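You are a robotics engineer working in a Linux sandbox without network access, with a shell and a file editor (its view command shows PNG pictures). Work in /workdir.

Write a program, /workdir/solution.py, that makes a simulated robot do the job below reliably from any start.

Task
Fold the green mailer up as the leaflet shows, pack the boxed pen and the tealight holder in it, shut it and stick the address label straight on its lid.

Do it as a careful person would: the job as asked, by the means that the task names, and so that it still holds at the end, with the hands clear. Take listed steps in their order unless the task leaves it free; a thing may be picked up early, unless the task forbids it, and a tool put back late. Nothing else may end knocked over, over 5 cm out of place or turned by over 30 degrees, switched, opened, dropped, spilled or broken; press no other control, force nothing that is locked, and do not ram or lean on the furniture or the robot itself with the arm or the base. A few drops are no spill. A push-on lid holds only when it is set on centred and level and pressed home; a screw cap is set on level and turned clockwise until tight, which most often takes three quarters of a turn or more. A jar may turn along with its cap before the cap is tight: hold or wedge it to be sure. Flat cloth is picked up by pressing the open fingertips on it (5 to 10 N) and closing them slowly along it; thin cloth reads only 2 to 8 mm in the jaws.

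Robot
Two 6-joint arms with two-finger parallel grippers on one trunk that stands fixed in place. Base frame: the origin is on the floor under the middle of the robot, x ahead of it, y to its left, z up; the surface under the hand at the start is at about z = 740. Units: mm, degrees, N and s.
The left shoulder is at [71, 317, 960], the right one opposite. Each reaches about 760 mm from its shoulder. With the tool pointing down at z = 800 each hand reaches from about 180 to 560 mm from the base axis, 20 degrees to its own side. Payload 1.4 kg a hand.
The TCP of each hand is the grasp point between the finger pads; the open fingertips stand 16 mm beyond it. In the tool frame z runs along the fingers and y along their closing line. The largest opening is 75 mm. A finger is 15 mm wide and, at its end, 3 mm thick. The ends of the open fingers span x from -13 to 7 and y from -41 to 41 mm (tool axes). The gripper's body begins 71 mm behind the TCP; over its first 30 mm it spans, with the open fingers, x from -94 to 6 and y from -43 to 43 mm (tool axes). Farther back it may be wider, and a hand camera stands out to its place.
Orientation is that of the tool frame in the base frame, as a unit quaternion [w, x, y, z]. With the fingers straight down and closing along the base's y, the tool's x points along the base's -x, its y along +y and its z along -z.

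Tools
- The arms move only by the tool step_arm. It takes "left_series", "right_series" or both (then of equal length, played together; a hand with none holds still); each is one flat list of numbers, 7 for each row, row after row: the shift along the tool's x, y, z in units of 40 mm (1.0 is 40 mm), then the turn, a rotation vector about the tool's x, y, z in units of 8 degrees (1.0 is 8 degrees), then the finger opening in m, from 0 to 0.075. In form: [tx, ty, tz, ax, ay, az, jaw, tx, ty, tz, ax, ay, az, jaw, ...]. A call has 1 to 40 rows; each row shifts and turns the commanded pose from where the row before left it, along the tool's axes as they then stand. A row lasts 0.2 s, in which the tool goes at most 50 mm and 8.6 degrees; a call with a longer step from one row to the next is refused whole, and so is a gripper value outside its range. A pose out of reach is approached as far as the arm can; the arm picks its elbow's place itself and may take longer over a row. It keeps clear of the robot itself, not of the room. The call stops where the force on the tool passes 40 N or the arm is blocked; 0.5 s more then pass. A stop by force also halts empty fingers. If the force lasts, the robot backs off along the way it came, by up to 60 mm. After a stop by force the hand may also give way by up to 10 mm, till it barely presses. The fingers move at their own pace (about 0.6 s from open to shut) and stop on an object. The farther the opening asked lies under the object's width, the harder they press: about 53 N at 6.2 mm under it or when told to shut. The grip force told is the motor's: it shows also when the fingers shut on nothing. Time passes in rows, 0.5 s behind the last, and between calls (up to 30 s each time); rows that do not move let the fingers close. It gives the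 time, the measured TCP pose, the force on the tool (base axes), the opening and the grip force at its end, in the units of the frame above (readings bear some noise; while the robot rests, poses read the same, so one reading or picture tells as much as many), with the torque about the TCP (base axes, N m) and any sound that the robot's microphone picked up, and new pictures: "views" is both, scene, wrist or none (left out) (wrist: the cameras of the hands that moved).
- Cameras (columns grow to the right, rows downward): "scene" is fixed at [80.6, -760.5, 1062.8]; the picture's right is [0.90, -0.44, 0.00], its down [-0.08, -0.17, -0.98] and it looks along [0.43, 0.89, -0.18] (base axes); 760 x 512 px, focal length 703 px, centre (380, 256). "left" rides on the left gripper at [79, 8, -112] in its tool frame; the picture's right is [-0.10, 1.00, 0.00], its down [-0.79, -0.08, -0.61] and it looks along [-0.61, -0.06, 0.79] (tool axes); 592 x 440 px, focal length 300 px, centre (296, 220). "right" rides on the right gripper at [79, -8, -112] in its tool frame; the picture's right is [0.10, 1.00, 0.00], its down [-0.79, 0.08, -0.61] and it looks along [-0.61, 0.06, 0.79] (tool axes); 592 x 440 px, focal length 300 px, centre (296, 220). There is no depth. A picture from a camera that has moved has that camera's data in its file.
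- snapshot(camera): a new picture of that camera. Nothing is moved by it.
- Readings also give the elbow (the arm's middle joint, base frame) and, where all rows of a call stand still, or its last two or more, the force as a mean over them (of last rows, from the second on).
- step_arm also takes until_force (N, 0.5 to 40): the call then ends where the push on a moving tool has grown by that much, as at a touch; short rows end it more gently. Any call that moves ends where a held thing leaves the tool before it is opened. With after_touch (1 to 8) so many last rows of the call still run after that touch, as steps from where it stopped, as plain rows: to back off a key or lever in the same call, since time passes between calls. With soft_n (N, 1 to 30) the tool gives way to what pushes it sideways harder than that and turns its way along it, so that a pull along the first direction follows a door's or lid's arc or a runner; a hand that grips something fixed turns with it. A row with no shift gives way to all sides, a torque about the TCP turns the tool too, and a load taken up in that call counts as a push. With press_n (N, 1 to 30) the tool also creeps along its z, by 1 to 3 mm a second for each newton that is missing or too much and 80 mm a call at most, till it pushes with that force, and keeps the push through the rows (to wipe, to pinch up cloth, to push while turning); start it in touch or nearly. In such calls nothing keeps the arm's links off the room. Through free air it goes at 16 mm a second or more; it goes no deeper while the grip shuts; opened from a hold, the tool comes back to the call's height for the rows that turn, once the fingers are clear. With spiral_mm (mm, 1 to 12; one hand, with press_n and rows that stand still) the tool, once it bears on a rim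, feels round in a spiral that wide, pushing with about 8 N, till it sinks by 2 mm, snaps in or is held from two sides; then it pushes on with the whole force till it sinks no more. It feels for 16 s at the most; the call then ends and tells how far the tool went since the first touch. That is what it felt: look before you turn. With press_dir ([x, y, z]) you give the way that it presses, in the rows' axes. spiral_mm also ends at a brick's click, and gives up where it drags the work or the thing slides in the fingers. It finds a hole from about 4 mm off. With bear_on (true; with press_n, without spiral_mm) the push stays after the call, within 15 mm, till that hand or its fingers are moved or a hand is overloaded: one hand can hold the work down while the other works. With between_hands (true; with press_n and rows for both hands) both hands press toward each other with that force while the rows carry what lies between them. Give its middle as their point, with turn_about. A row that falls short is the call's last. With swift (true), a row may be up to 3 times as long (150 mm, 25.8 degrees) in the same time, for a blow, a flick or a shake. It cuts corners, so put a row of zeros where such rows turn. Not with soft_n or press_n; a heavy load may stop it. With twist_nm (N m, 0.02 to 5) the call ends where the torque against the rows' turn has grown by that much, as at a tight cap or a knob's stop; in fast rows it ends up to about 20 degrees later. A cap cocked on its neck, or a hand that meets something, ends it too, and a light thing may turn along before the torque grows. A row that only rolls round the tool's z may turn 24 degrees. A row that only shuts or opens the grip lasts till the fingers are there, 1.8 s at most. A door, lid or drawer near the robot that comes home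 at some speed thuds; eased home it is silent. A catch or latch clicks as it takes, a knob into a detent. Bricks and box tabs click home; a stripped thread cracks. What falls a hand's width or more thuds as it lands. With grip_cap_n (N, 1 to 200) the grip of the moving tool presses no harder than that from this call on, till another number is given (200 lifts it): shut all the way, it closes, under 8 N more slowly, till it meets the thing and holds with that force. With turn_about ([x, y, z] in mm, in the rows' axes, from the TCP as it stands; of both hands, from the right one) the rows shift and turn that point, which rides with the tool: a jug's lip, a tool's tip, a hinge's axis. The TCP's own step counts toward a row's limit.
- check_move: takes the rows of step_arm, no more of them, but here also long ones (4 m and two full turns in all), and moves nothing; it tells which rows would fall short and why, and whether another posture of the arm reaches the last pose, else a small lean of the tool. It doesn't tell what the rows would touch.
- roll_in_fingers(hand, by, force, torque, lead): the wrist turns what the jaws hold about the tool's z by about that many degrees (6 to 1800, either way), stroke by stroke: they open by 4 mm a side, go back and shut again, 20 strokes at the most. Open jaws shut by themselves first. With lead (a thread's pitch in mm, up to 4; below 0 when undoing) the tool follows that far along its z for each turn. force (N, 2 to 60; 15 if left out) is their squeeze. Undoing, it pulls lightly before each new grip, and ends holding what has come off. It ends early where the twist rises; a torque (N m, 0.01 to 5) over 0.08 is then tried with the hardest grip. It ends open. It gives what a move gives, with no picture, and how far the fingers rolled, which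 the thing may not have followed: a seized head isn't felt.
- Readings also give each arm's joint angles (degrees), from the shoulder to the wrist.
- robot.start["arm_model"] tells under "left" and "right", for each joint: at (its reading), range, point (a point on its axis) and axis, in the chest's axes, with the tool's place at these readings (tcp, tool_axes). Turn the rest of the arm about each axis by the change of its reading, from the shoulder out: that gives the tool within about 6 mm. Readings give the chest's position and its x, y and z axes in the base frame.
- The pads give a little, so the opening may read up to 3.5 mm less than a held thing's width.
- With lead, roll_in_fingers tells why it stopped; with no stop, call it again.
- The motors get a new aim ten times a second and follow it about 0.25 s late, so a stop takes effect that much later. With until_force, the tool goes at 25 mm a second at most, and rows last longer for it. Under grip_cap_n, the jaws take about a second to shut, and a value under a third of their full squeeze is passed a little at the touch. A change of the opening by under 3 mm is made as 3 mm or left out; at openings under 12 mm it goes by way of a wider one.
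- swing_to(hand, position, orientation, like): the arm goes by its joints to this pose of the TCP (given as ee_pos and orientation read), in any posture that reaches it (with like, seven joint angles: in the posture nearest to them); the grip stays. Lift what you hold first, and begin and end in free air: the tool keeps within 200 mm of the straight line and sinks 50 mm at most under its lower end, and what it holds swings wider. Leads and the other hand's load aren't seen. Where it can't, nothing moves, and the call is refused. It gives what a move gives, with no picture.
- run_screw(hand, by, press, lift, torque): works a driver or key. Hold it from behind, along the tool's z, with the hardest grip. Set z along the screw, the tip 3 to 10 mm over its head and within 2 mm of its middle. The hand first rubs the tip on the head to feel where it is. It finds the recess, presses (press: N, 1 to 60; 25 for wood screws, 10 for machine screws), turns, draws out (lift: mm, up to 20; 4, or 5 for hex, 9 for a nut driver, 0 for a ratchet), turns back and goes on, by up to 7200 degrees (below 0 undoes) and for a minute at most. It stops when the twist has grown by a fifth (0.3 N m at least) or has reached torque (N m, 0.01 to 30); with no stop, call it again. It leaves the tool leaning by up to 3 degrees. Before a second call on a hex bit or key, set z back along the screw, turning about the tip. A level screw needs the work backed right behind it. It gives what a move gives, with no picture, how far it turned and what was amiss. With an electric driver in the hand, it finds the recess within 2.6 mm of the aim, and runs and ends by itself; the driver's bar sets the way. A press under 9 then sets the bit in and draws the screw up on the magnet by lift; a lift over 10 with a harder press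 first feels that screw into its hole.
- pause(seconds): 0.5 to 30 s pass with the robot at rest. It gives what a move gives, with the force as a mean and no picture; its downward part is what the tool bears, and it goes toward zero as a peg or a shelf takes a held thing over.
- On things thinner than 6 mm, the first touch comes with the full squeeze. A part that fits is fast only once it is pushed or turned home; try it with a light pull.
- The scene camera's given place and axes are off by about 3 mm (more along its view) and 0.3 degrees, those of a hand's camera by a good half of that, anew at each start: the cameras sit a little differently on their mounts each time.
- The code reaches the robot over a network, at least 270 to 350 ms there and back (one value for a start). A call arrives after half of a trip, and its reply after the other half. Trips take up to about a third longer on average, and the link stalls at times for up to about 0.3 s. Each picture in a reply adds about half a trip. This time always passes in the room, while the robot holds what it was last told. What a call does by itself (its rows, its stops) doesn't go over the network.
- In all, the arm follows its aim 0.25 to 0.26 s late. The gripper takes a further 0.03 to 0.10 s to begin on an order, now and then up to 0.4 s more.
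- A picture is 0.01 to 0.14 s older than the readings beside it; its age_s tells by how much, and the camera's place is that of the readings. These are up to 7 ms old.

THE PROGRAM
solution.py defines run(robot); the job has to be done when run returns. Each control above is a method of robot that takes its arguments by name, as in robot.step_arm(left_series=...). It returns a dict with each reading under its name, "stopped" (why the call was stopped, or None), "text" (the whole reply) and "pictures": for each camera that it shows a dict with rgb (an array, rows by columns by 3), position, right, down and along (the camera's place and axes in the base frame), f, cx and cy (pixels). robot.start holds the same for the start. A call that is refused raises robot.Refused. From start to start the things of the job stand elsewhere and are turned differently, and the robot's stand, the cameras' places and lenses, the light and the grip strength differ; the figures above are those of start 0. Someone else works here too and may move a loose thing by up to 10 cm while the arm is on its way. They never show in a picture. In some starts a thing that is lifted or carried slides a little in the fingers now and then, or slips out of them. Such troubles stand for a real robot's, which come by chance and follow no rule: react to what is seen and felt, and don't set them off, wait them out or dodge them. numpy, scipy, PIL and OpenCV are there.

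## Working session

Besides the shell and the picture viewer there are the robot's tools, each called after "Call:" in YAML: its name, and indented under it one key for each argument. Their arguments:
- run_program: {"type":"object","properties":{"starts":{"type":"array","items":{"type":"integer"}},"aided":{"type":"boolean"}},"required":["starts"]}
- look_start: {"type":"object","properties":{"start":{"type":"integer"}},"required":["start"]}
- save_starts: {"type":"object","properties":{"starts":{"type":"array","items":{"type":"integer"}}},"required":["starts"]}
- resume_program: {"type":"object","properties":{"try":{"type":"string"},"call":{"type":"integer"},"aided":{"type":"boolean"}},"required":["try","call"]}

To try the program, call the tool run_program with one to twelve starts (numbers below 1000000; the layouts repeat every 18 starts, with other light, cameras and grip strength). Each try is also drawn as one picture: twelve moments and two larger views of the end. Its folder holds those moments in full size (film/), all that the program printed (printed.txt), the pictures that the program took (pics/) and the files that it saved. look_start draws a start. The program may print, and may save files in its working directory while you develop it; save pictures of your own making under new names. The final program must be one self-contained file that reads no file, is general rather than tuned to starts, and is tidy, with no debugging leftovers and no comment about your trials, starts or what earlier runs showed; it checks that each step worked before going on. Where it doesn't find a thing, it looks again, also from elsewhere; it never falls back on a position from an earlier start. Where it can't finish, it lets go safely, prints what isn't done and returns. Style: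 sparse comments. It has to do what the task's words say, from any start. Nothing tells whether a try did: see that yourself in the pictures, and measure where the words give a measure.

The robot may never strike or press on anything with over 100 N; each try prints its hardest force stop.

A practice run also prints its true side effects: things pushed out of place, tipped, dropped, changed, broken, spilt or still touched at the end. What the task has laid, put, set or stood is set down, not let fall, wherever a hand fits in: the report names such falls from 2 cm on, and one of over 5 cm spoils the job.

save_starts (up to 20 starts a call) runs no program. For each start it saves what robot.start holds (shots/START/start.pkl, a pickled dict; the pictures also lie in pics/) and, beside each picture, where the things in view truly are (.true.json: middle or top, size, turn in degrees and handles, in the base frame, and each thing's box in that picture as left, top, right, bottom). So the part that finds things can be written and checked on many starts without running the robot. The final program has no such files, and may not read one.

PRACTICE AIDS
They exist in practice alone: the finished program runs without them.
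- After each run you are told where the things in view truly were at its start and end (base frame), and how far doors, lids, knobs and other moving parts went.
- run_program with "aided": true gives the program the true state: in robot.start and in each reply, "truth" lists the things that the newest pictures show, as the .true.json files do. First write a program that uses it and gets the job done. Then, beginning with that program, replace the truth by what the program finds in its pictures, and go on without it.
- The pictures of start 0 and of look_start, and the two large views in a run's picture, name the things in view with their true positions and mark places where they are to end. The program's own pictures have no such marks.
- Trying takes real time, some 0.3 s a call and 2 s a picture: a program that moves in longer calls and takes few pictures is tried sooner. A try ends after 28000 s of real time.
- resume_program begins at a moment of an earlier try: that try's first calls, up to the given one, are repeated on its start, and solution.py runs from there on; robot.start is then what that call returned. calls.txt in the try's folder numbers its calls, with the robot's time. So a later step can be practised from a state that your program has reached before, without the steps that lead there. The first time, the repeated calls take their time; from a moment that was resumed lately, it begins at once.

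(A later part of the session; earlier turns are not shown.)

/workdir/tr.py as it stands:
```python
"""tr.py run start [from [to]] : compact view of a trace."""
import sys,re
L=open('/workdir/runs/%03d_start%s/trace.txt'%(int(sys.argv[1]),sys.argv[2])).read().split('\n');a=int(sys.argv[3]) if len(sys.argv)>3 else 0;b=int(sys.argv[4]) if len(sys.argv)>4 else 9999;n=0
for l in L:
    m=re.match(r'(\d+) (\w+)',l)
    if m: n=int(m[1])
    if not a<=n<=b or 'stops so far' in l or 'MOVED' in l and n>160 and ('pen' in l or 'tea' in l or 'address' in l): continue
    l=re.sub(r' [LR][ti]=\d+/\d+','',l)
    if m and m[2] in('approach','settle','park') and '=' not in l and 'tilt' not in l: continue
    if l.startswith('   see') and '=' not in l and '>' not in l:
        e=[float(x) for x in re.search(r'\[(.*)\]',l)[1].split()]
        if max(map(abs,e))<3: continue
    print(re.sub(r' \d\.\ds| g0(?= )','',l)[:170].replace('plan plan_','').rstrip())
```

Call:
run_program:
  starts: [0,5,8,13,15,17,1,10]
  aided: true

```text
start 0: the program ran to its end; ended at 851 s after 272 calls; force stops 0; side effects: none; picture: runs/099_start0/film.png
truly, at the start (base frame, mm): green mailer middle [391.0, 113.0, 741.0], turned -75.0 degrees; boxed pen middle [478.0, 519.0, 758.0], turned 28.0 degrees; green mailer inside top [395.0, 114.0, 743.0], turned -75.0 degrees; tealight holder middle [536.0, 447.0, 759.0], turned 26.0 degrees; address label middle [386.0, -282.0, 815.0], turned -76.0 degrees; green mailer right front ear middle [334.0, -28.0, 741.0], turned to -0.0 degrees (shut 90.0, open 0.0); green mailer front wall middle [301.0, 88.0, 741.0], turned to -0.0 degrees (shut 90.0, open 0.0); green mailer right outer wall middle [426.0, -16.0, 741.0],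 turned to -0.0 degrees (shut 90.0, open 0.0); green mailer right wall top middle [436.0, -52.0, 741.0], turned to 0.0 degrees (shut 90.0, open 0.0); green mailer right inner wall middle [446.0, -88.0, 741.0], turned to 0.0 degrees (shut 90.0, open 0.0); green mailer left front ear middle [270.0, 206.0, 741.0], turned to -0.0 degrees (shut 90.0, open 0.0); green mailer right back ear middle [512.0, 20.0, 741.0], turned to 0.0 degrees (shut 90.0, open 0.0); green mailer back wall middle [482.0, 137.0, 741.0], turned to -0.0 degrees (shut 90.0, open 0.0); green mailer left outer wall middle [356.0, 241.0, 741.0], turned to -0.0 degrees (shut 90.0, open 0.0); green mailer left wall top middle [346.0, 278.0, 741.0], turned to 0.0 degrees (shut 90.0, open 0.0); label feeder middle [425.0, -272.0, 777.0], turned -76.0 degrees
truly, at the end (base frame, mm): green mailer middle [397.0, 59.0, 741.0], turned -81.0 degrees; address label middle [399.0, 40.0, 810.0], turned -83.0 degrees; label feeder middle [425.0, -272.0, 777.0], turned -76.0 degrees; green mailer left wall top middle [382.0, 153.0, 811.0], turned to 79.9 degrees (shut 90.0, open 0.0); green mailer left outer wall middle [381.0, 156.0, 776.0], turned to 89.7 degrees (shut 90.0, open 0.0); green mailer left inner wall middle [383.0, 149.0, 778.0], turned to 99.4 degrees (shut 90.0, open 0.0); green mailer left lid wing middle [385.0, 139.0, 783.0], turned to 103.1 degrees (shut 90.0, open 0.0); order board middle [501.0, 474.0, 744.0], turned 26.0 degrees; green mailer lid middle [397.0, 59.0, 808.0], turned to 91.2 degrees (shut 90.0, open 0.0); green mailer front wall middle [338.0, 49.0, 776.0], turned to 89.3 degrees (shut 90.0, open 0.0); green mailer tuck flap middle [341.0, 50.0, 775.0], turned to 88.4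 degrees (shut 90.0, open 0.0); green mailer right wall top middle [412.0, -35.0, 811.0], turned to 81.2 degrees (shut 90.0, open 0.0); green mailer back wall middle [454.0, 68.0, 776.0], turned to 91.1 degrees (shut 90.0, open 0.0); green mailer right front ear middle [379.0, -40.0, 775.0], turned to 89.5 degrees (shut 90.0, open 0.0); green mailer right outer wall middle [412.0, -39.0, 776.0], turned to 89.7 degrees (shut 90.0, open 0.0); green mailer right inner wall middle [411.0, -32.0, 778.0], turned to 98.1 degrees (shut 90.0, open 0.0)
truly, parts that move: green mailer right front ear turns from 90 (shut) to 0 (open) degrees: -0 at the start, -44.3 to 161 on the way, 89.5 at the end; green mailer front wall turns from 90 (shut) to 0 (open) degrees: -0 at the start, -0 to 154 on the way, 89.3 at the end; green mailer right outer wall turns from 90 (shut) to 0 (open) degrees: -0 at the start, -2.3 to 90.4 on the way, 89.7 at the end; green mailer right wall top turns from 90 (shut) to 0 (open) degrees: 0 at the start, -1.2 to 99.1 on the way, 81.2 at the end; green mailer right inner wall turns from 90 (shut) to 0 (open) degrees: 0 at the start, -1.1 to 104.7 on the way, 98.1 at the end; green mailer left front ear turns from 90 (shut) to 0 (open) degrees: -0 at the start, -44.5 to 172 on the way, 89.5 at the end; green mailer right back ear turns from 90 (shut) to 0 (open) degrees: 0 at the start, -6.6 to 168.1 on the way, 89.5 at the end; green mailer back wall turns from 90 (shut) to 0 (open) degrees: -0 at the start, -0 to 141.2 on the way, 91.1 at the end
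calls 26 50 89 127 159 187 200 236 271 272

start 5: the program ran to its end; ended at 852 s after 281 calls; force stops 0; side effects: none; picture: runs/099_start5/film.png
truly, at the start (base frame, mm): green mailer middle [394.0, 44.0, 741.0], turned -21.0 degrees; boxed pen middle [404.0, 397.0, 758.0], turned -145.0 degrees; green mailer inside top [396.0, 47.0, 743.0], turned -21.0 degrees; tealight holder middle [339.0, 462.0, 759.0], turned -147.0 degrees; address label middle [385.0, -324.0, 815.0], turned -63.0 degrees; green mailer left back ear middle [315.0, 174.0, 741.0], turned to 0.0 degrees (shut 90.0, open 0.0); green mailer left lid wing middle [356.0, 258.0, 741.0], turned to 0.0 degrees (shut 90.0, open 0.0); green mailer left front ear middle [248.0, 2.0, 741.0], turned to -0.0 degrees (shut 90.0, open 0.0); green mailer front wall middle [360.0, -43.0, 741.0], turned to 0.0 degrees (shut 90.0, open 0.0); green mailer back wall middle [428.0, 131.0, 741.0], turned to -0.0 degrees (shut 90.0, open 0.0); green mailer left outer wall middle [270.0, 92.0, 741.0], turned to -0.0 degrees (shut 90.0, open 0.0); green mailer lid middle [461.0, 216.0, 741.0], turned to -0.0 degrees (shut 90.0, open 0.0); green mailer left wall top middle [235.0, 106.0, 741.0], turned to -0.0 degrees (shut 90.0, open 0.0); green mailer left inner wall middle [200.0, 119.0, 741.0], turned to 0.0 degrees (shut 90.0, open 0.0); green mailer tuck flap middle [493.0, 299.0, 741.0], turned to -0.0 degrees (shut 90.0, open 0.0); green mailer right front ear middle [474.0, -86.0, 741.0], turned to -0.0 degrees (shut 90.0, open 0.0)
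truly, at the end (base frame, mm): green mailer middle [435.0, 49.0, 741.0], turned -78.0 degrees; boxed pen middle [470.0, 49.0, 752.0], turned 102.0 degrees; tealight holder middle [413.0, 44.0, 753.0], turned 134.0 degrees; address label middle [448.0, 41.0, 846.0], turned -81.0 degrees; label feeder middle [421.0, -306.0, 777.0], turned -63.0 degrees; order board middle [377.0, 439.0, 744.0], turned -147.0 degrees; green mailer left wall top middle [415.0, 142.0, 811.0], turned to 80.9 degrees (shut 90.0, open 0.0); green mailer left lid wing middle [414.0, 128.0, 823.0], turned to 102.7 degrees (shut 90.0, open 0.0); green mailer left outer wall middle [414.0, 145.0, 776.0], turned to 89.7 degrees (shut 90.0, open 0.0); green mailer left inner wall middle [416.0, 138.0, 778.0], turned to 98.4 degrees (shut 90.0, open 0.0); green mailer tuck flap middle [369.0, 35.0, 868.0], turned to 49.6 degrees (shut 90.0, open 0.0); green mailer lid middle [445.0, 51.0, 843.0], turned to 54.2 degrees (shut 90.0, open 0.0); green mailer front wall middle [377.0, 37.0, 776.0], turned to 91.0 degrees (shut 90.0, open 0.0); green mailer right lid wing middle [448.0, -37.0, 822.0], turned to 91.1 degrees (shut 90.0, open 0.0); green mailer right wall top middle [454.0, -44.0, 811.0], turned to 84.7 degrees (shut 90.0, open 0.0); green mailer right outer wall middle [455.0, -48.0, 776.0], turned to 89.6 degrees (shut 90.0, open 0.0)
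truly, parts that move: green mailer left back ear turns from 90 (shut) to 0 (open) degrees: 0 at the start, -1.1 to 167.8 on the way, 89.5 at the end; green mailer left lid wing turns from 90 (shut) to 0 (open) degrees: 0 at the start, 0 to 172 on the way, 102.7 at the end; green mailer left front ear turns from 90 (shut) to 0 (open) degrees: -0 at the start, -41.5 to 170.2 on the way, 89.5 at the end; green mailer front wall turns from 90 (shut) to 0 (open) degrees: 0 at the start, -0.1 to 153.2 on the way, 91 at the end; green mailer back wall turns from 90 (shut) to 0 (open) degrees: -0 at the start, -0 to 143.4 on the way, 91.1 at the end; green mailer left outer wall turns from 90 (shut) to 0 (open) degrees: -0 at the start, -2.5 to 90.4 on the way, 89.7 at the end; green mailer lid turns from 90 (shut) to 0 (open) degrees: -0 at the start, -2.1 to 87.3 on the way, 54.2 at the end; green mailer left wall top turns from 90 (shut) to 0 (open) degrees: -0 at the start, -0.4 to 98.7 on the way, 80.9 at the end
Not done well: the label is 86 degrees askew
calls 25 64 93 131 168 192 208 245 280 281

start 8: the program ran to its end; ended at 1020 s after 297 calls; force stops 3, the hardest at 52 N; side effects: none; picture: runs/099_start8/film.png
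truly, at the start (base frame, mm): green mailer middle [336.0, 7.0, 741.0], turned -57.0 degrees; boxed pen middle [238.0, 454.0, 758.0], turned 40.0 degrees; green mailer inside top [340.0, 9.0, 743.0], turned -57.0 degrees; tealight holder middle [310.0, 395.0, 759.0], turned 38.0 degrees; address label middle [224.0, -367.0, 815.0], turned -96.0 degrees; green mailer front wall middle [259.0, -45.0, 741.0], turned to 0.0 degrees (shut 90.0, open 0.0); green mailer left front ear middle [193.0, 57.0, 741.0], turned to -0.0 degrees (shut 90.0, open 0.0); order board middle [269.0, 414.0, 744.0], turned 38.0 degrees; green mailer left outer wall middle [263.0, 118.0, 741.0], turned to -0.0 degrees (shut 90.0, open 0.0); green mailer left lid wing middle [430.0, 203.0, 741.0], turned to 0.0 degrees (shut 90.0, open 0.0); green mailer right front ear middle [326.0, -145.0, 741.0], turned to -0.0 degrees (shut 90.0, open 0.0); green mailer back wall middle [415.0, 58.0, 741.0], turned to -0.0 degrees (shut 90.0, open 0.0); green mailer left back ear middle [347.0, 159.0, 741.0], turned to 0.0 degrees (shut 90.0, open 0.0); green mailer right outer wall middle [410.0, -104.0, 741.0], turned to -0.0 degrees (shut 90.0, open 0.0); green mailer left wall top middle [243.0, 149.0, 741.0], turned to 0.0 degrees (shut 90.0, open 0.0); green mailer left inner wall middle [222.0, 181.0, 741.0], turned to 0.0 degrees (shut 90.0, open 0.0)
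truly, at the end (base frame, mm): address label middle [224.0, -367.0, 815.0], turned -96.0 degrees; label feeder middle [264.0, -371.0, 777.0], turned -96.0 degrees; order board middle [269.0, 414.0, 744.0], turned 38.0 degrees; green mailer left wall top middle [419.0, 120.0, 811.0], turned to 81.6 degrees (shut 90.0, open 0.0); green mailer left front ear middle [387.0, 112.0, 775.0], turned to 89.5 degrees (shut 90.0, open 0.0); green mailer left outer wall middle [418.0, 123.0, 776.0], turned to 89.7 degrees (shut 90.0, open 0.0); green mailer left inner wall middle [420.0, 116.0, 778.0], turned to 97.7 degrees (shut 90.0, open 0.0); green mailer left lid wing middle [423.0, 106.0, 783.0], turned to 103.0 degrees (shut 90.0, open 0.0); green mailer right wall top middle [462.0, -66.0, 811.0], turned to 81.4 degrees (shut 90.0, open 0.0); green mailer right outer wall middle [463.0, -69.0, 776.0], turned to 89.7 degrees (shut 90.0, open 0.0); green mailer right inner wall middle [461.0, -62.0, 778.0], turned to 97.9 degrees (shut 90.0, open 0.0); green mailer lid middle [441.0, 27.0, 808.0], turned to 91.2 degrees (shut 90.0, open 0.0); green mailer front wall middle [382.0, 14.0, 776.0], turned to 89.3 degrees (shut 90.0, open 0.0); green mailer tuck flap middle [385.0, 14.0, 775.0], turned to 88.4 degrees (shut 90.0, open 0.0); green mailer back wall middle [497.0, 40.0, 776.0], turned to 91.1 degrees (shut 90.0, open 0.0)
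truly, parts that move: green mailer front wall turns from 90 (shut) to 0 (open) degrees: 0 at the start, 0 to 151.6 on the way, 89.3 at the end; green mailer left front ear turns from 90 (shut) to 0 (open) degrees: -0 at the start, -35.6 to 172 on the way, 89.5 at the end; green mailer left outer wall turns from 90 (shut) to 0 (open) degrees: -0 at the start, -3.2 to 90.4 on the way, 89.7 at the end; green mailer left lid wing turns from 90 (shut) to 0 (open) degrees: 0 at the start, -27.3 to 172 on the way, 103 at the end; green mailer right front ear turns from 90 (shut) to 0 (open) degrees: -0 at the start, -36.2 to 172 on the way, 89.5 at the end; green mailer back wall turns from 90 (shut) to 0 (open) degrees: -0 at the start, -0 to 142.8 on the way, 91.1 at the end; green mailer left back ear turns from 90 (shut) to 0 (open) degrees: 0 at the start, -35.9 to 171.5 on the way, 89.5 at the end; green mailer right outer wall turns from 90 (shut) to 0 (open) degrees: -0 at the start, -0 to 90.4 on the way, 89.7 at the end
Trouble: stopped in row 6 (right hand): the force on the tool passed its limit 
Trouble: stopped in row 6 (right hand): the force on the tool passed its limit 
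Trouble: stopped in row 7 (right hand): the force on the tool passed its limit 
Trouble: the mailer does not keep its place
Trouble: the mailer does not keep its place
Trouble: the mailer does not keep its place
ERROR in shut the lid @297 Failed() 
calls 24 44 75 112 182 207 219

start 13: the program ran to its end; ended at 1198 s after 353 calls; force stops 2, the hardest at 40 N; side effects: none; picture: runs/099_start13/film.png
truly, at the start (base frame, mm): green mailer middle [320.0, -145.0, 741.0], turned -64.0 degrees; boxed pen middle [499.0, 196.0, 758.0], turned -114.0 degrees; green mailer inside top [324.0, -144.0, 743.0], turned -64.0 degrees; tealight holder middle [409.0, 217.0, 759.0], turned -116.0 degrees; address label middle [266.0, -524.0, 815.0], turned -70.0 degrees; green mailer right front ear middle [290.0, -295.0, 741.0], turned to -0.0 degrees (shut 90.0, open 0.0); green mailer right outer wall middle [378.0, -265.0, 741.0], turned to -0.0 degrees (shut 90.0, open 0.0); green mailer left back ear middle [350.0, 4.0, 741.0], turned to 0.0 degrees (shut 90.0, open 0.0); green mailer front wall middle [236.0, -186.0, 741.0], turned to 0.0 degrees (shut 90.0, open 0.0); green mailer right wall top middle [395.0, -299.0, 741.0], turned to 0.0 degrees (shut 90.0, open 0.0); green mailer left inner wall middle [229.0, 42.0, 741.0], turned to 0.0 degrees (shut 90.0, open 0.0); green mailer left wall top middle [245.0, 8.0, 741.0], turned to 0.0 degrees (shut 90.0, open 0.0); green mailer left lid wing middle [438.0, 37.0, 741.0], turned to 0.0 degrees (shut 90.0, open 0.0); green mailer left outer wall middle [262.0, -26.0, 741.0], turned to -0.0 degrees (shut 90.0, open 0.0); green mailer right inner wall middle [411.0, -333.0, 741.0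], turned to 0.0 degrees (shut 90.0, open 0.0); green mailer right back ear middle [456.0, -214.0, 741.0], turned to 0.0 degrees (shut 90.0, open 0.0)
truly, at the end (base frame, mm): green mailer middle [371.0, -36.0, 741.0], turned -94.0 degrees; address label middle [370.0, -56.0, 810.0], turned -91.0 degrees; label feeder middle [305.0, -511.0, 777.0], turned -72.0 degrees; green mailer right wall top middle [364.0, -131.0, 811.0], turned to 86.2 degrees (shut 90.0, open 0.0); green mailer right front ear middle [331.0, -128.0, 775.0], turned to 89.5 degrees (shut 90.0, open 0.0); green mailer right outer wall middle [363.0, -134.0, 776.0], turned to 89.6 degrees (shut 90.0, open 0.0); green mailer right inner wall middle [364.0, -127.0, 777.0], turned to 93.2 degrees (shut 90.0, open 0.0); green mailer right lid wing middle [366.0, -121.0, 782.0], turned to 92.5 degrees (shut 90.0, open 0.0); order board middle [453.0, 223.0, 744.0], turned -118.0 degrees; green mailer left wall top middle [378.0, 59.0, 811.0], turned to 80.0 degrees (shut 90.0, open 0.0); green mailer lid middle [371.0, -36.0, 808.0], turned to 91.3 degrees (shut 90.0, open 0.0); green mailer left outer wall middle [379.0, 63.0, 776.0], turned to 89.7 degrees (shut 90.0, open 0.0); green mailer left inner wall middle [378.0, 56.0, 778.0], turned to 99.3 degrees (shut 90.0, open 0.0); green mailer front wall middle [312.0, -31.0, 776.0], turned to 89.3 degrees (shut 90.0, open 0.0); green mailer tuck flap middle [315.0, -31.0, 775.0], turned to 88.4 degrees (shut 90.0, open 0.0); green mailer left lid wing middle [378.0, 45.0, 783.0], turned to 103.1 degrees (shut 90.0, open 0.0)
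truly, parts that move: green mailer right front ear turns from 90 (shut) to 0 (open) degrees: -0 at the start, -46.7 to 172 on the way, 89.5 at the end; green mailer right outer wall turns from 90 (shut) to 0 (open) degrees: -0 at the start, -0 to 90.4 on the way, 89.6 at the end; green mailer left back ear turns from 90 (shut) to 0 (open) degrees: 0 at the start, -36.9 to 172 on the way, 89.5 at the end; green mailer front wall turns from 90 (shut) to 0 (open) degrees: 0 at the start, 0 to 154.7 on the way, 89.3 at the end; green mailer right wall top turns from 90 (shut) to 0 (open) degrees: 0 at the start, 0 to 98.3 on the way, 86.2 at the end; green mailer left inner wall turns from 90 (shut) to 0 (open) degrees: 0 at the start, -0.1 to 111.3 on the way, 99.3 at the end; green mailer left wall top turns from 90 (shut) to 0 (open) degrees: 0 at the start, -0.2 to 98.2 on the way, 80 at the end; green mailer left lid wing turns from 90 (shut) to 0 (open) degrees: 0 at the start, -28.4 to 172 on the way, 103.1 at the end
Trouble: the left hand has not got the ear
Trouble: stopped in row 1 (right hand): the force on the tool passed its limit 
Trouble: stopped in row 1 (right hand): the force on the tool passed its limit 
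calls 26 98 129 202 238 267 280 316 352 353

start 15: the program ran to its end; ended at 842 s after 274 calls; force stops 0; side effects: none; picture: runs/099_start15/film.png
truly, at the start (base frame, mm): green mailer middle [402.0, 53.0, 741.0], turned -123.0 degrees; boxed pen middle [515.0, 401.0, 758.0], turned -84.0 degrees; green mailer inside top [405.0, 51.0, 743.0], turned -123.0 degrees; tealight holder middle [427.0, 374.0, 759.0], turned -86.0 degrees; address label middle [321.0, -381.0, 815.0], turned -123.0 degrees; green mailer right wall top middle [308.0, -90.0, 741.0], turned to 0.0 degrees (shut 90.0, open 0.0); green mailer right outer wall middle [329.0, -58.0, 741.0], turned to -0.0 degrees (shut 90.0, open 0.0); green mailer right front ear middle [259.0, 2.0, 741.0], turned to -0.0 degrees (shut 90.0, open 0.0); green mailer right inner wall middle [288.0, -121.0, 741.0], turned to 0.0 degrees (shut 90.0, open 0.0); green mailer right back ear middle [413.0, -99.0, 741.0], turned to 0.0 degrees (shut 90.0, open 0.0); green mailer front wall middle [324.0, 104.0, 741.0], turned to 0.0 degrees (shut 90.0, open 0.0); green mailer left front ear middle [391.0, 205.0, 741.0], turned to -0.0 degrees (shut 90.0, open 0.0); green mailer back wall middle [480.0, 2.0, 741.0], turned to -0.0 degrees (shut 90.0, open 0.0); green mailer right lid wing middle [496.0, -143.0, 741.0], turned to 0.0 degrees (shut 90.0, open 0.0); green mailer left outer wall middle [475.0, 164.0, 741.0], turned to -0.0 degrees (shut 90.0, open 0.0); green mailer left wall top middle [496.0, 196.0, 741.0], turned to 0.0 degrees (shut 90.0, open 0.0)
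truly, at the end (base frame, mm): green mailer middle [390.0, 82.0, 741.0], turned -78.0 degrees; address label middle [393.0, 62.0, 810.0], turned -77.0 degrees; label feeder middle [355.0, -403.0, 777.0], turned -123.0 degrees; green mailer left wall top middle [371.0, 175.0, 811.0], turned to 80.9 degrees (shut 90.0, open 0.0); green mailer left outer wall middle [370.0, 178.0, 776.0], turned to 89.7 degrees (shut 90.0, open 0.0); green mailer left inner wall middle [372.0, 171.0, 778.0], turned to 98.4 degrees (shut 90.0, open 0.0); green mailer left lid wing middle [375.0, 162.0, 783.0], turned to 103.1 degrees (shut 90.0, open 0.0); order board middle [465.0, 397.0, 744.0], turned -86.0 degrees; green mailer lid middle [390.0, 82.0, 808.0], turned to 91.3 degrees (shut 90.0, open 0.0); green mailer front wall middle [332.0, 70.0, 776.0], turned to 89.3 degrees (shut 90.0, open 0.0); green mailer tuck flap middle [335.0, 70.0, 775.0], turned to 88.4 degrees (shut 90.0, open 0.0); green mailer back wall middle [447.0, 94.0, 776.0], turned to 91.0 degrees (shut 90.0, open 0.0); green mailer right wall top middle [409.0, -11.0, 811.0], turned to 80.0 degrees (shut 90.0, open 0.0); green mailer right front ear middle [377.0, -18.0, 775.0], turned to 89.5 degrees (shut 90.0, open 0.0); green mailer right outer wall middle [410.0, -15.0, 776.0], turned to 89.7 degrees (shut 90.0, open 0.0); green mailer right inner wall middle [409.0, -8.0, 778.0], turned to 99.3 degrees (shut 90.0, open 0.0)
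truly, parts that move: green mailer right wall top turns from 90 (shut) to 0 (open) degrees: 0 at the start, 0 to 98.6 on the way, 80 at the end; green mailer right outer wall turns from 90 (shut) to 0 (open) degrees: -0 at the start, -0 to 90.4 on the way, 89.7 at the end; green mailer right front ear turns from 90 (shut) to 0 (open) degrees: -0 at the start, -38 to 172 on the way, 89.5 at the end; green mailer right inner wall turns from 90 (shut) to 0 (open) degrees: 0 at the start, 0 to 110.8 on the way, 99.3 at the end; green mailer right back ear turns from 90 (shut) to 0 (open) degrees: 0 at the start, -35.4 to 171.6 on the way, 89.5 at the end; green mailer front wall turns from 90 (shut) to 0 (open) degrees: 0 at the start, 0 to 152.3 on the way, 89.3 at the end; green mailer left front ear turns from 90 (shut) to 0 (open) degrees: -0 at the start, -38.5 to 171.5 on the way, 89.5 at the end; green mailer back wall turns from 90 (shut) to 0 (open) degrees: -0 at the start, -0 to 141.8 on the way, 91 at the end
calls 27 61 90 129 161 188 204 240 273 274

start 17: the program ran to its end; ended at 855 s after 257 calls; force stops 0; side effects: none; picture: runs/099_start17/film.png
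truly, at the start (base frame, mm): green mailer middle [444.0, 45.0, 741.0], turned -103.0 degrees; boxed pen middle [514.0, 362.0, 758.0], turned -179.0 degrees; green mailer inside top [448.0, 44.0, 743.0], turned -103.0 degrees; tealight holder middle [495.0, 452.0, 759.0], turned 179.0 degrees; address label middle [409.0, -340.0, 815.0], turned -97.0 degrees; green mailer left front ear middle [381.0, 184.0, 741.0], turned to -0.0 degrees (shut 90.0, open 0.0); green mailer right front ear middle [327.0, -52.0, 741.0], turned to -0.0 degrees (shut 90.0, open 0.0); green mailer left outer wall middle [474.0, 175.0, 741.0], turned to -0.0 degrees (shut 90.0, open 0.0); green mailer left wall top middle [482.0, 211.0, 741.0], turned to 0.0 degrees (shut 90.0, open 0.0); green mailer front wall middle [353.0, 66.0, 741.0], turned to 0.0 degrees (shut 90.0, open 0.0); green mailer left inner wall middle [491.0, 248.0, 741.0], turned to 0.0 degrees (shut 90.0, open 0.0); green mailer right outer wall middle [414.0, -85.0, 741.0], turned to -0.0 degrees (shut 90.0, open 0.0); green mailer right wall top middle [405.0, -121.0, 741.0], turned to 0.0 degrees (shut 90.0, open 0.0); green mailer right inner wall middle [397.0, -158.0, 741.0], turned to 0.0 degrees (shut 90.0, open 0.0); green mailer left back ear middle [561.0, 142.0, 741.0], turned to 0.0 degrees (shut 90.0, open 0.0); order board middle [515.0, 412.0, 744.0], turned 179.0 degrees
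truly, at the end (base frame, mm): green mailer middle [422.0, 55.0, 741.0], turned -76.0 degrees; boxed pen middle [457.0, 60.0, 752.0], turned 103.0 degrees; tealight holder middle [401.0, 51.0, 753.0], turned -166.0 degrees; address label middle [409.0, -340.0, 815.0], turned -97.0 degrees; label feeder middle [448.0, -345.0, 777.0], turned -97.0 degrees; green mailer left lid wing middle [453.0, 180.0, 868.0], turned to 0.0 degrees (shut 90.0, open 0.0); green mailer left wall top middle [398.0, 147.0, 811.0], turned to 80.3 degrees (shut 90.0, open 0.0); green mailer left front ear middle [367.0, 139.0, 775.0], turned to 89.5 degrees (shut 90.0, open 0.0); green mailer left outer wall middle [397.0, 151.0, 776.0], turned to 89.7 degrees (shut 90.0, open 0.0); green mailer left inner wall middle [399.0, 144.0, 778.0], turned to 99.0 degrees (shut 90.0, open 0.0); green mailer left back ear middle [430.0, 156.0, 775.0], turned to 89.5 degrees (shut 90.0, open 0.0); order board middle [515.0, 412.0, 744.0], turned 179.0 degrees; green mailer tuck flap middle [484.0, 71.0, 956.0], turned to 0.0 degrees (shut 90.0, open 0.0); green mailer lid middle [482.0, 71.0, 868.0], turned to -1.3 degrees (shut 90.0, open 0.0); green mailer front wall middle [365.0, 41.0, 776.0], turned to 90.1 degrees (shut 90.0, open 0.0); green mailer right wall top middle [446.0, -37.0, 811.0], turned to 82.4 degrees (shut 90.0, open 0.0)
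truly, parts that move: green mailer left front ear turns from 90 (shut) to 0 (open) degrees: -0 at the start, -46.4 to 171.6 on the way, 89.5 at the end; green mailer right front ear turns from 90 (shut) to 0 (open) degrees: -0 at the start, -46.1 to 172 on the way, 89.5 at the end; green mailer left outer wall turns from 90 (shut) to 0 (open) degrees: -0 at the start, -3.1 to 90.4 on the way, 89.7 at the end; green mailer left wall top turns from 90 (shut) to 0 (open) degrees: 0 at the start, -0.6 to 99.2 on the way, 80.3 at the end; green mailer front wall turns from 90 (shut) to 0 (open) degrees: 0 at the start, 0 to 154.8 on the way, 90.1 at the end; green mailer left inner wall turns from 90 (shut) to 0 (open) degrees: 0 at the start, -0.5 to 110.4 on the way, 99 at the end; green mailer right outer wall turns from 90 (shut) to 0 (open) degrees: -0 at the start, -0 to 90.4 on the way, 89.6 at the end; green mailer right wall top turns from 90 (shut) to 0 (open) degrees: 0 at the start, 0 to 99.2 on the way, 82.4 at the end
Trouble: the right hand has not got the lid
Trouble: the right hand has not got the lid
Trouble: the right hand has not got the lid
Trouble: the right hand has not got the lid
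ERROR in shut the lid @257 Failed() 
calls 26 55 84 122 154 177 191

start 1: the program ran to its end; ended at 829 s after 258 calls; force stops 0; side effects: none; picture: runs/099_start1/film.png
truly, at the start (base frame, mm): green mailer middle [294.0, -56.0, 741.0], turned -93.0 degrees; boxed pen middle [269.0, 392.0, 758.0], turned 54.0 degrees; green mailer inside top [298.0, -57.0, 743.0], turned -93.0 degrees; tealight holder middle [353.0, 352.0, 759.0], turned 52.0 degrees; address label middle [275.0, -364.0, 815.0], turned -118.0 degrees; green mailer left inner wall middle [303.0, 151.0, 741.0], turned to 0.0 degrees (shut 90.0, open 0.0); green mailer left wall top middle [301.0, 114.0, 741.0], turned to 0.0 degrees (shut 90.0, open 0.0); green mailer left outer wall middle [300.0, 76.0, 741.0], turned to -0.0 degrees (shut 90.0, open 0.0); green mailer front wall middle [201.0, -52.0, 741.0], turned to 0.0 degrees (shut 90.0, open 0.0); green mailer left back ear middle [391.0, 61.0, 741.0], turned to 0.0 degrees (shut 90.0, open 0.0); green mailer right outer wall middle [288.0, -189.0, 741.0], turned to -0.0 degrees (shut 90.0, open 0.0); green mailer right front ear middle [196.0, -173.0, 741.0], turned to -0.0 degrees (shut 90.0, open 0.0); green mailer back wall middle [387.0, -61.0, 741.0], turned to -0.0 degrees (shut 90.0, open 0.0); green mailer right wall top middle [286.0, -227.0, 741.0], turned to 0.0 degrees (shut 90.0, open 0.0); green mailer left front ear middle [207.0, 69.0, 741.0], turned to -0.0 degrees (shut 90.0, open 0.0); green mailer right back ear middle [380.0, -182.0, 741.0], turned to 0.0 degrees (shut 90.0, open 0.0)
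truly, at the end (base frame, mm): green mailer middle [407.0, 55.0, 741.0], turned -80.0 degrees; address label middle [412.0, 34.0, 810.0], turned -78.0 degrees; label feeder middle [310.0, -384.0, 777.0], turned -118.0 degrees; order board middle [309.0, 361.0, 744.0], turned 52.0 degrees; green mailer left wall top middle [390.0, 149.0, 811.0], turned to 81.2 degrees (shut 90.0, open 0.0); green mailer left outer wall middle [390.0, 152.0, 776.0], turned to 89.7 degrees (shut 90.0, open 0.0); green mailer left inner wall middle [391.0, 145.0, 778.0], turned to 98.2 degrees (shut 90.0, open 0.0); green mailer left lid wing middle [394.0, 135.0, 783.0], turned to 103.1 degrees (shut 90.0, open 0.0); green mailer lid middle [407.0, 55.0, 808.0], turned to 91.3 degrees (shut 90.0, open 0.0); green mailer front wall middle [348.0, 45.0, 776.0], turned to 89.3 degrees (shut 90.0, open 0.0); green mailer tuck flap middle [351.0, 45.0, 775.0], turned to 88.3 degrees (shut 90.0, open 0.0); green mailer right wall top middle [424.0, -39.0, 811.0], turned to 81.1 degrees (shut 90.0, open 0.0); green mailer right front ear middle [391.0, -44.0, 775.0], turned to 89.5 degrees (shut 90.0, open 0.0); green mailer back wall middle [464.0, 65.0, 776.0], turned to 91.0 degrees (shut 90.0, open 0.0); green mailer right outer wall middle [424.0, -42.0, 776.0], turned to 89.7 degrees (shut 90.0, open 0.0); green mailer right inner wall middle [423.0, -35.0, 778.0], turned to 98.2 degrees (shut 90.0, open 0.0)
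truly, parts that move: green mailer left inner wall turns from 90 (shut) to 0 (open) degrees: 0 at the start, 0 to 110.3 on the way, 98.2 at the end; green mailer left wall top turns from 90 (shut) to 0 (open) degrees: 0 at the start, 0 to 98.9 on the way, 81.2 at the end; green mailer left outer wall turns from 90 (shut) to 0 (open) degrees: -0 at the start, -1.3 to 90.4 on the way, 89.7 at the end; green mailer front wall turns from 90 (shut) to 0 (open) degrees: 0 at the start, 0 to 152.4 on the way, 89.3 at the end; green mailer left back ear turns from 90 (shut) to 0 (open) degrees: 0 at the start, -33.4 to 172 on the way, 89.5 at the end; green mailer right outer wall turns from 90 (shut) to 0 (open) degrees: -0 at the start, -0 to 90.4 on the way, 89.7 at the end; green mailer right front ear turns from 90 (shut) to 0 (open) degrees: -0 at the start, -38.9 to 172 on the way, 89.5 at the end; green mailer back wall turns from 90 (shut) to 0 (open) degrees: -0 at the start, -0 to 142.3 on the way, 91 at the end
calls 25 56 85 123 154 180 196 232 257 258

start 10: the program ran to its end; ended at 896 s after 288 calls; force stops 0; side effects: none; picture: runs/099_start10/film.png
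truly, at the start (base frame, mm): green mailer middle [293.0, -54.0, 741.0], turned -74.0 degrees; boxed pen middle [465.0, 404.0, 758.0], turned -6.0 degrees; green mailer inside top [296.0, -53.0, 743.0], turned -74.0 degrees; tealight holder middle [472.0, 312.0, 759.0], turned -8.0 degrees; address label middle [244.0, -358.0, 815.0], turned -105.0 degrees; green mailer right outer wall middle [329.0, -182.0, 741.0], turned to -0.0 degrees (shut 90.0, open 0.0); green mailer right wall top middle [340.0, -218.0, 741.0], turned to 0.0 degrees (shut 90.0, open 0.0); green mailer right front ear middle [237.0, -196.0, 741.0], turned to -0.0 degrees (shut 90.0, open 0.0); green mailer right back ear middle [415.0, -145.0, 741.0], turned to 0.0 degrees (shut 90.0, open 0.0); green mailer left back ear middle [348.0, 88.0, 741.0], turned to 0.0 degrees (shut 90.0, open 0.0); green mailer left inner wall middle [235.0, 146.0, 741.0], turned to 0.0 degrees (shut 90.0, open 0.0); green mailer right inner wall middle [350.0, -254.0, 741.0], turned to 0.0 degrees (shut 90.0, open 0.0); green mailer front wall middle [203.0, -80.0, 741.0], turned to 0.0 degrees (shut 90.0, open 0.0); green mailer back wall middle [383.0, -28.0, 741.0], turned to -0.0 degrees (shut 90.0, open 0.0); green mailer left wall top middle [245.0, 110.0, 741.0], turned to 0.0 degrees (shut 90.0, open 0.0); green mailer left lid wing middle [440.0, 105.0, 741.0], turned to 0.0 degrees (shut 90.0, open 0.0)
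truly, at the end (base frame, mm): green mailer middle [414.0, 63.0, 741.0], turned -78.0 degrees; boxed pen middle [451.0, 66.0, 752.0], turned -77.0 degrees; tealight holder middle [390.0, 57.0, 753.0], turned 49.0 degrees; address label middle [251.0, -343.0, 815.0], turned -120.0 degrees; label feeder middle [283.0, -368.0, 777.0], turned -106.0 degrees; green mailer left wall top middle [394.0, 156.0, 811.0], turned to 79.9 degrees (shut 90.0, open 0.0); green mailer left lid wing middle [394.0, 142.0, 823.0], turned to 102.8 degrees (shut 90.0, open 0.0); order board middle [458.0, 354.0, 744.0], turned -8.0 degrees; green mailer left outer wall middle [394.0, 159.0, 776.0], turned to 89.7 degrees (shut 90.0, open 0.0); green mailer left inner wall middle [395.0, 153.0, 778.0], turned to 99.4 degrees (shut 90.0, open 0.0); green mailer tuck flap middle [350.0, 49.0, 868.0], turned to 50.5 degrees (shut 90.0, open 0.0); green mailer lid middle [425.0, 65.0, 843.0], turned to 54.1 degrees (shut 90.0, open 0.0); green mailer front wall middle [357.0, 51.0, 776.0], turned to 90.8 degrees (shut 90.0, open 0.0); green mailer back wall middle [471.0, 75.0, 776.0], turned to 91.0 degrees (shut 90.0, open 0.0); green mailer right wall top middle [434.0, -30.0, 811.0], turned to 81.2 degrees (shut 90.0, open 0.0); green mailer right lid wing middle [428.0, -22.0, 822.0], turned to 91.4 degrees (shut 90.0, open 0.0)
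truly, parts that move: green mailer right outer wall turns from 90 (shut) to 0 (open) degrees: -0 at the start, -0.1 to 90.4 on the way, 89.7 at the end; green mailer right wall top turns from 90 (shut) to 0 (open) degrees: 0 at the start, 0 to 99.5 on the way, 81.2 at the end; green mailer right front ear turns from 90 (shut) to 0 (open) degrees: -0 at the start, -27.7 to 172 on the way, 89.5 at the end; green mailer right back ear turns from 90 (shut) to 0 (open) degrees: 0 at the start, -1.6 to 171.3 on the way, 89.5 at the end; green mailer left back ear turns from 90 (shut) to 0 (open) degrees: 0 at the start, -37 to 172 on the way, 89.5 at the end; green mailer left inner wall turns from 90 (shut) to 0 (open) degrees: 0 at the start, 0 to 110.7 on the way, 99.4 at the end; green mailer right inner wall turns from 90 (shut) to 0 (open) degrees: 0 at the start, 0 to 104.6 on the way, 98.2 at the end; green mailer front wall turns from 90 (shut) to 0 (open) degrees: 0 at the start, 0 to 149 on the way, 90.8 at the end
Trouble: a move fell short
Trouble: a move fell short
Trouble: a move fell short
Trouble: a move fell short
ERROR in stick on the label @288 Failed() 
calls 25 48 80 118 152 176 186 222
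```

```bash
cd /workdir && cat src/75_shut.py; python3 tr.py 99 5 208 250
```

```text
# ---------------------------------------------------------------- shutting the lid
# One hand, the keeper, folds its wing and then holds the lid by it; the other does its wing and the tuck flap.

AJAR = 48
SHUT_BOX = {**OPEN_BOX, 'lid': 91.5, 'tuck': 88, 'left_wing': 95, 'right_wing': 95}
# Distance from the lid's middle, depth before it, jaw opening, push inward and forward.
HEM = [[(131, 0, 0, 0, 1), (125, 24, 26, .7, 2.2), (110, 41, 47, 1.5, 1.8)],
       [(88, 45, 53, 2.5, .5), (65, 40, 48, 3, 0), (50, 32, 40, 2.5, -1)], [(48, 22, 28), (48, 8, 9), (48, 7, 0), (48, 7, 0)]]
BENDS = [[(15, 75, 1), (30, 75, 1), (45, 75, 1)], [(60, 75, 1), (75, 75, 1), (90, 75, 1)], [(105, 66, 1), (118, 52, .9)],
         [(120, 44, .5), (120, 42, 0), (120, 42, 0)]]
EASING = [[(71, 30, 43, 4), (72, 20, 48, 4), (73, 10, 58, 4), (75, 2, 70, 5)],
          [(80, 0, 75, 8), (86, 0, 75, 12), (91, 0, 75, 15), (91, 0, 75, 15)]]


def at_wing(keeper, u, depth, jaw, inward=0.0, forward=0.0, down=0.0, lid=0.0):
    F = folded('lid', back=OPEN_BOX['back'], lid=lid)
    R = F[:3, :3] @ rx(-90) @ ry(58) @ rz(180 * keeper) @ rx(180)
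    return touch(apply(F, (u, 201, depth - 1)), R, 0, (0.5 - keeper) * jaw), jaw, (-inward, -forward, -down)


def behind_wing(keeper, angle=0.0, lid=0.0):
    """The way to the back of a wing."""
    stop = at_wing(keeper, 132 + min(angle, 0) / 3, 50 * sind(min(angle, 0)) - 18, 0, lid=lid)
    return [(shifted(stop[0], vec(40, 4, 25)), 0, FREE), stop]


def off_wing(keeper, to, lid=0.0):
    return [at_wing(keeper, *row, lid=lid) for row in ((48, 16, 22), (48, 16, 22), (80, 20, 28), (to, 20, 28))]


def at_tuck(tuck, jaw, share=0.0, gap=1.0):
    """One finger is on the tuck flap, the other comes down on the lid."""
    F = folded('tuck', back=OPEN_BOX['back'], lid=AJAR, tuck=tuck)
    T = touch(apply(F, (25, 284.5, -gap)), stance(0, 22, 30 - AJAR), 0, jaw / 2)
    return T, jaw, F[:3, 2] * min(10 * tuck, 4 * tuck + 230) / 42 * share


def lowered(lid):
    return turn_about(vec(0, HALF_V, HEIGHT), (lid - AJAR, 0, 0)) @ at_tuck(120, 42)[0], 42, -4 * UP


def easing(lid, lean, jaw, down):
    """The finger on the lid stays there and presses it shut, while the other one swings off the tuck flap."""
    T = lowered(lid)[0]
    return touch(apply(T, TIP - vec(0, 21, 0)), rx(lean + 30 - lid) @ T[:3, :3], 0, -jaw / 2), jaw, -down * UP


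def on_lid(lid, over=0.0, down=0.0):
    return touch(apply(folded('lid', back=OPEN_BOX['back'], lid=lid), (0, 220, -over)), stance(0, 25, -10)), 0, -down * UP


def shut_scenes():
    def hemming(keeper):
        return behind_wing(keeper) + [at_wing(keeper, *rows[-1]) for rows in HEM]

    return [Scene(hemming(True), [at_wing(False, 170, 15, 30), at_wing(False, 50, 2, 3)], **OPEN_BOX),
            Scene([at_wing(True, 48, 7, 8)], hemming(False), **OPEN_BOX),
            Scene(off_wing(True, 150, AJAR)[::3], [at_tuck(0, 75, 0, 25), at_tuck(90, 75), at_tuck(120, 42)], lid=AJAR, **OPEN_BOX),
            Scene((), [lowered(70), easing(91, 0, 75, 15), on_lid(90, 60), on_lid(90, 0, 20)], lid=70, **OPEN_BOX)]


def lid_angle(rig):
    return rig.track.angle('back') + rig.track.angle('lid') - OPEN_BOX['back']


def hem(hand, keeper, lid=0.0):
    """Folds a wing flat on the lid, so that it stays square to it afterwards."""
    rig, wing = hand.rig, hand.side + '_wing'
    for _ in range(3):
        hand.travel(behind_wing(keeper, rig.track.angle(wing), lid)[0], views='both')
        see(rig, {wing: rig.track.angle(wing) - 10}, span=35)
        hand.move(behind_wing(keeper, rig.track.angle(wing), lid), 8)
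        for rows in HEM:
            hand.move([at_wing(keeper, *row, lid=lid) for row in rows], 8)
        if rig.gap(hand.side) > 4.5:
            return rig.track.expect(wing, 172, 2)
        hand.move(off_wing(keeper, 175, lid), views='both')
        see(rig, {wing: 30}, 8, span=60)
    raise Failed(f'the {hand.side} wing could not be folded')


def fold_wings(keeper, tucker):
    """Ends with the keeper holding the lid by its wing; gives the lid's angle."""
    rig = keeper.rig
    if rig.track.angle(tucker.side + '_wing') > 70:
        rig.park(tucker.side)
        lid = lid_angle(rig)
        hem(keeper, True, lid)
        return lid
    rig.park(keeper.side)
    approach(tucker, at_wing(False, 170, 15, 30))
    lid = lid_angle(rig)
    tucker.move([at_wing(False, u, 15, 30, lid=lid) for u in (170, 50)])
    tucker.move([at_wing(False, 50, 2, 0, lid=lid)] * 3 + [at_wing(False, 50, 2, 0)])
    tucker.check_hold('lid')
    rig.holder = tucker.side
    hem(keeper, True)
    rig.holder = None
    tucker.move(off_wing(False, 175), views='both')
    rig.holder = keeper.side
    see(rig, {'lid': 0}, 4)
    hem(tucker, False)
    rig.holder = None
    tucker.move(off_wing(False, 150), views='both')
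    see(rig, {tucker.side + '_wing': 92}, 4)
    return 0.0


def tuck_in(keeper, tucker):
    rig, start = keeper.rig, fold_wings(keeper, tucker)
    keeper.move([at_wing(True, 48, 7, 0, down=9, lid=lid) for lid in np.linspace(start, AJAR, 4)], 8, views='both')
    see(rig, {'lid': AJAR}, 5)
    held = rig.aim(keeper.side)
    approach(tucker, at_tuck(0, 75, 0, 25))
    tucker.move([at_tuck(0, 75, 0, 4)])
    for rows in BENDS:
        way = [at_tuck(*row) for row in rows]
        backing = [(held, 0, rig.track.M[:3, :3] @ vec(0, -push[1], -9)) for _, _, push in way]
        rig.play({tucker.side: tucker.steps(way, 8), keeper.side: rig.line(keeper.side, backing)})
    keeper.move(off_wing(True, 150, AJAR))
    rig.track.expect(keeper.side + '_wing', 103, 3)
    rig.track.expect('tuck', 88, 2)
    for lids in ((54, 60), (66, 70)):
        tucker.move([lowered(lid) for lid in lids], 6)
    for rows in EASING:
        tucker.move([easing(*row) for row in rows], 6)
    tucker.move([easing(90, 0, 75, 0), raised(easing(90, 0, 75, 0), 60, 75)], views='both')
    see(rig, {'lid': 89}, 8, (keeper.side,), 50)


def close_lid(rig):
    if rig.track.angle('lid') < 68:
        keeper = Hand(rig, arrange(rig, [(side, shut_scenes()) for side in SIDE], OPEN_BOX, [side_hold]))
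        tuck_in(keeper, keeper.other)
        rig.park(keeper.side)
        if rig.track.angle('lid') < 68:
            raise Failed('the tuck flap did not go in')
    hand = Hand(rig, max(SIDE, key=lambda side: apart(rig.aim(side), PARK[side])[0]))
    approach(hand, on_lid(rig.track.angle('lid'), 25))
    hand.move([on_lid(rig.track.angle('lid'), 3), on_lid(90, 0, 12)], 6)
    hand.move([on_lid(92, 0, 20)] * 2)
    hand.move([on_lid(90), on_lid(90, 60)], views='both')
    see(rig, {'lid': 91}, 6, (hand.other.side,), 50)
    if rig.track.angle('lid') < 84:
        raise Failed('the lid did not stay shut')
    rig.track.fix(SHUT_BOX)
208 set_down:1998 L e 0,2,1 F 0,0,-2 g68 dM 0,2,0
== pack the tealight holder done: call 208 t 649
   plan plan:1470 left 1.0 383,85,-82 way 0
   plan plan:1470 right 5.8 347,67,-75 way 1
211 fold_wings:2107 R e -1,1,0 F 1,-4,1 g30 dM 0,1,0
212 fold_wings:2108 R e -1,1,0 F 0,-5,-1 g2 dM 6,2,0 Rw=-8
213 hem:2084 L e 1,0,-2 F 1,-2,-1 dM 6,2,0
   see hem:2085 err [-0.5 -1.2  0.3] Rw=-19/-8 L>0,-4,1 R>0,-6,0
214 hem:2086 L e 1,0,-1 F -1,3,0 dM 1,1,0
215 hem:2088 L e -1,0,-1 F -4,2,0 g46 dM -6,-1,2 Lw=54 Rw=-6
216 hem:2088 L e 2,-3,-1 F -2,2,-2 g40 dM -3,1,0 Lw=151
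217 hem:2088 L e 0,-2,-1 F -1,2,-1 g8 dM 2,1,1 Lw=172
218 fold_wings:2113 R e 0,0,1 F -1,3,0 g29 dM 3,0,2 Rw=-14
   see fold_wings:2115 err [ 0.4 -1.4 -0.5] R>-1,-6,0
219 hem:2084 R e 0,1,2 F 0,-8,-1 dM 0,0,1
   see hem:2085 err [-0.5 -0.5  0.4] Rw=-9/-14
220 hem:2086 R e -1,0,-1 F 0,-1,-1 dM 0,1,0
221 hem:2088 R e 1,2,-3 F 2,9,-3 g47 dM -1,1,0 Rw=57
222 hem:2088 R e -2,-2,1 F 2,-4,0 g40 dM 2,1,1 Rw=146
223 hem:2088 R e 0,0,0 F 0,2,2 g8 dM 2,1,1 Rw=172
224 fold_wings:2118 R e 0,0,-1 F -2,-8,-1 g29 dM 3,1,1 Rw=91
   see fold_wings:2119 err [-0.  -2.1  0.1] R>-2,-5,0
225 tuck_in:2125 L e 2,-3,0 F 1,0,7 g7 dM 5,-1,3 back=91 lid=45
   see tuck_in:2126 err [-5.  -0.3  0.1] R>1,-8,0
   see approach:1361 err [-5.5 -0.8 -0.1]
227 tuck_in:2129 R e 0,1,0 F -3,7,2 g75 dM 5,1,0
228 tuck_in:2133 R e 0,-4,-12 F -2,4,7 g75 L e 2,-7,-6 F -1,1,1 g8 dM 5,2,-1 lid=51 tuck=43
229 tuck_in:2133 R e 5,2,-11 F 1,-5,4 g75 L e 3,-13,-7 F 1,3,3 g8 dM 5,1,0 tuck=95
230 tuck_in:2133 R e 9,5,1 F 2,-9,-1 g53 L e 4,-12,-6 F -1,7,7 g8 dM 7,0,2 tuck=118
231 tuck_in:2133 R e 4,-5,4 F 1,0,3 g41 L e 2,-5,-4 F 3,-2,3 g8 dM 8,1,2 lid=49 tuck=108
232 tuck_in:2134 L e 0,1,2 F 2,0,-3 g28 dM 16,6,0 Lw=103 tuck=102
233 tuck_in:2138 R e 2,-7,-10 F -2,2,2 g41 dM 17,7,0 lid=72 tuck=89
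234 tuck_in:2138 R e 2,-8,-9 F 0,0,5 g41 dM 18,7,1 lid=79 tuck=82
235 tuck_in:2140 R e 3,3,-8 F 4,-7,1 g70 dM 19,7,1 lid=81 tuck=61
236 tuck_in:2140 R e 2,5,2 F 0,-1,16 g75 dM 19,7,1 lid=87 tuck=41
237 tuck_in:2141 R e 2,2,-1 F -3,6,0 g75 dM 17,6,0 lid=55 tuck=48
   see tuck_in:2142 err [-4.  -0.7  0.1] lid=91/55 tuck=85/48 L>2,-14,0 R>1,-15,0
240 approach:1360 R e 1,-1,2 F 1,0,2 dM 14,13,-2 lid=75 tuck=53
   see approach:1361 err [-3.4 -1.4  0.3] lid=91/75 tuck=85/53 R>10,-12,0
   see approach:1361 err [-4.7 -1.8  0. ] lid=92/74 tuck=85/53 L>2,-3,0
242 close_lid:2154 R e 1,-2,1 F 2,-1,15 dM 5,2,0 lid=86 tuck=44
243 close_lid:2155 R e 2,-3,1 F 3,-5,24 dM 5,2,0 tuck=35
244 close_lid:2156 R e 1,-1,-2 F 3,-4,-3 dM 4,2,0 lid=56 tuck=48
   see close_lid:2157 err [-4.2 -0.4  0.2] lid=91/56 tuck=85/48
== shut the lid done: call 245 t 752
246 take_label:2242 R e 1,0,0 F 1,1,0 g28 dM 3,-4,1 lid=54 lab(404,-127,75 y14 t0)
247 take_label:2249 R e -1,-1,0 F -2,0,1 g28 dM 3,-4,1  lab(404,-127,75 y14 t0)
249 take_label:2251 R e 0,0,0 F 3,2,-1 g28 dM 3,-4,1  lab(404,-127,75 y14 t0)
250 take_label:2257 R e -1,0,0 F -3,0,-2 dM 3,-4,1  lab(402,-135,138 y33 t51)
```

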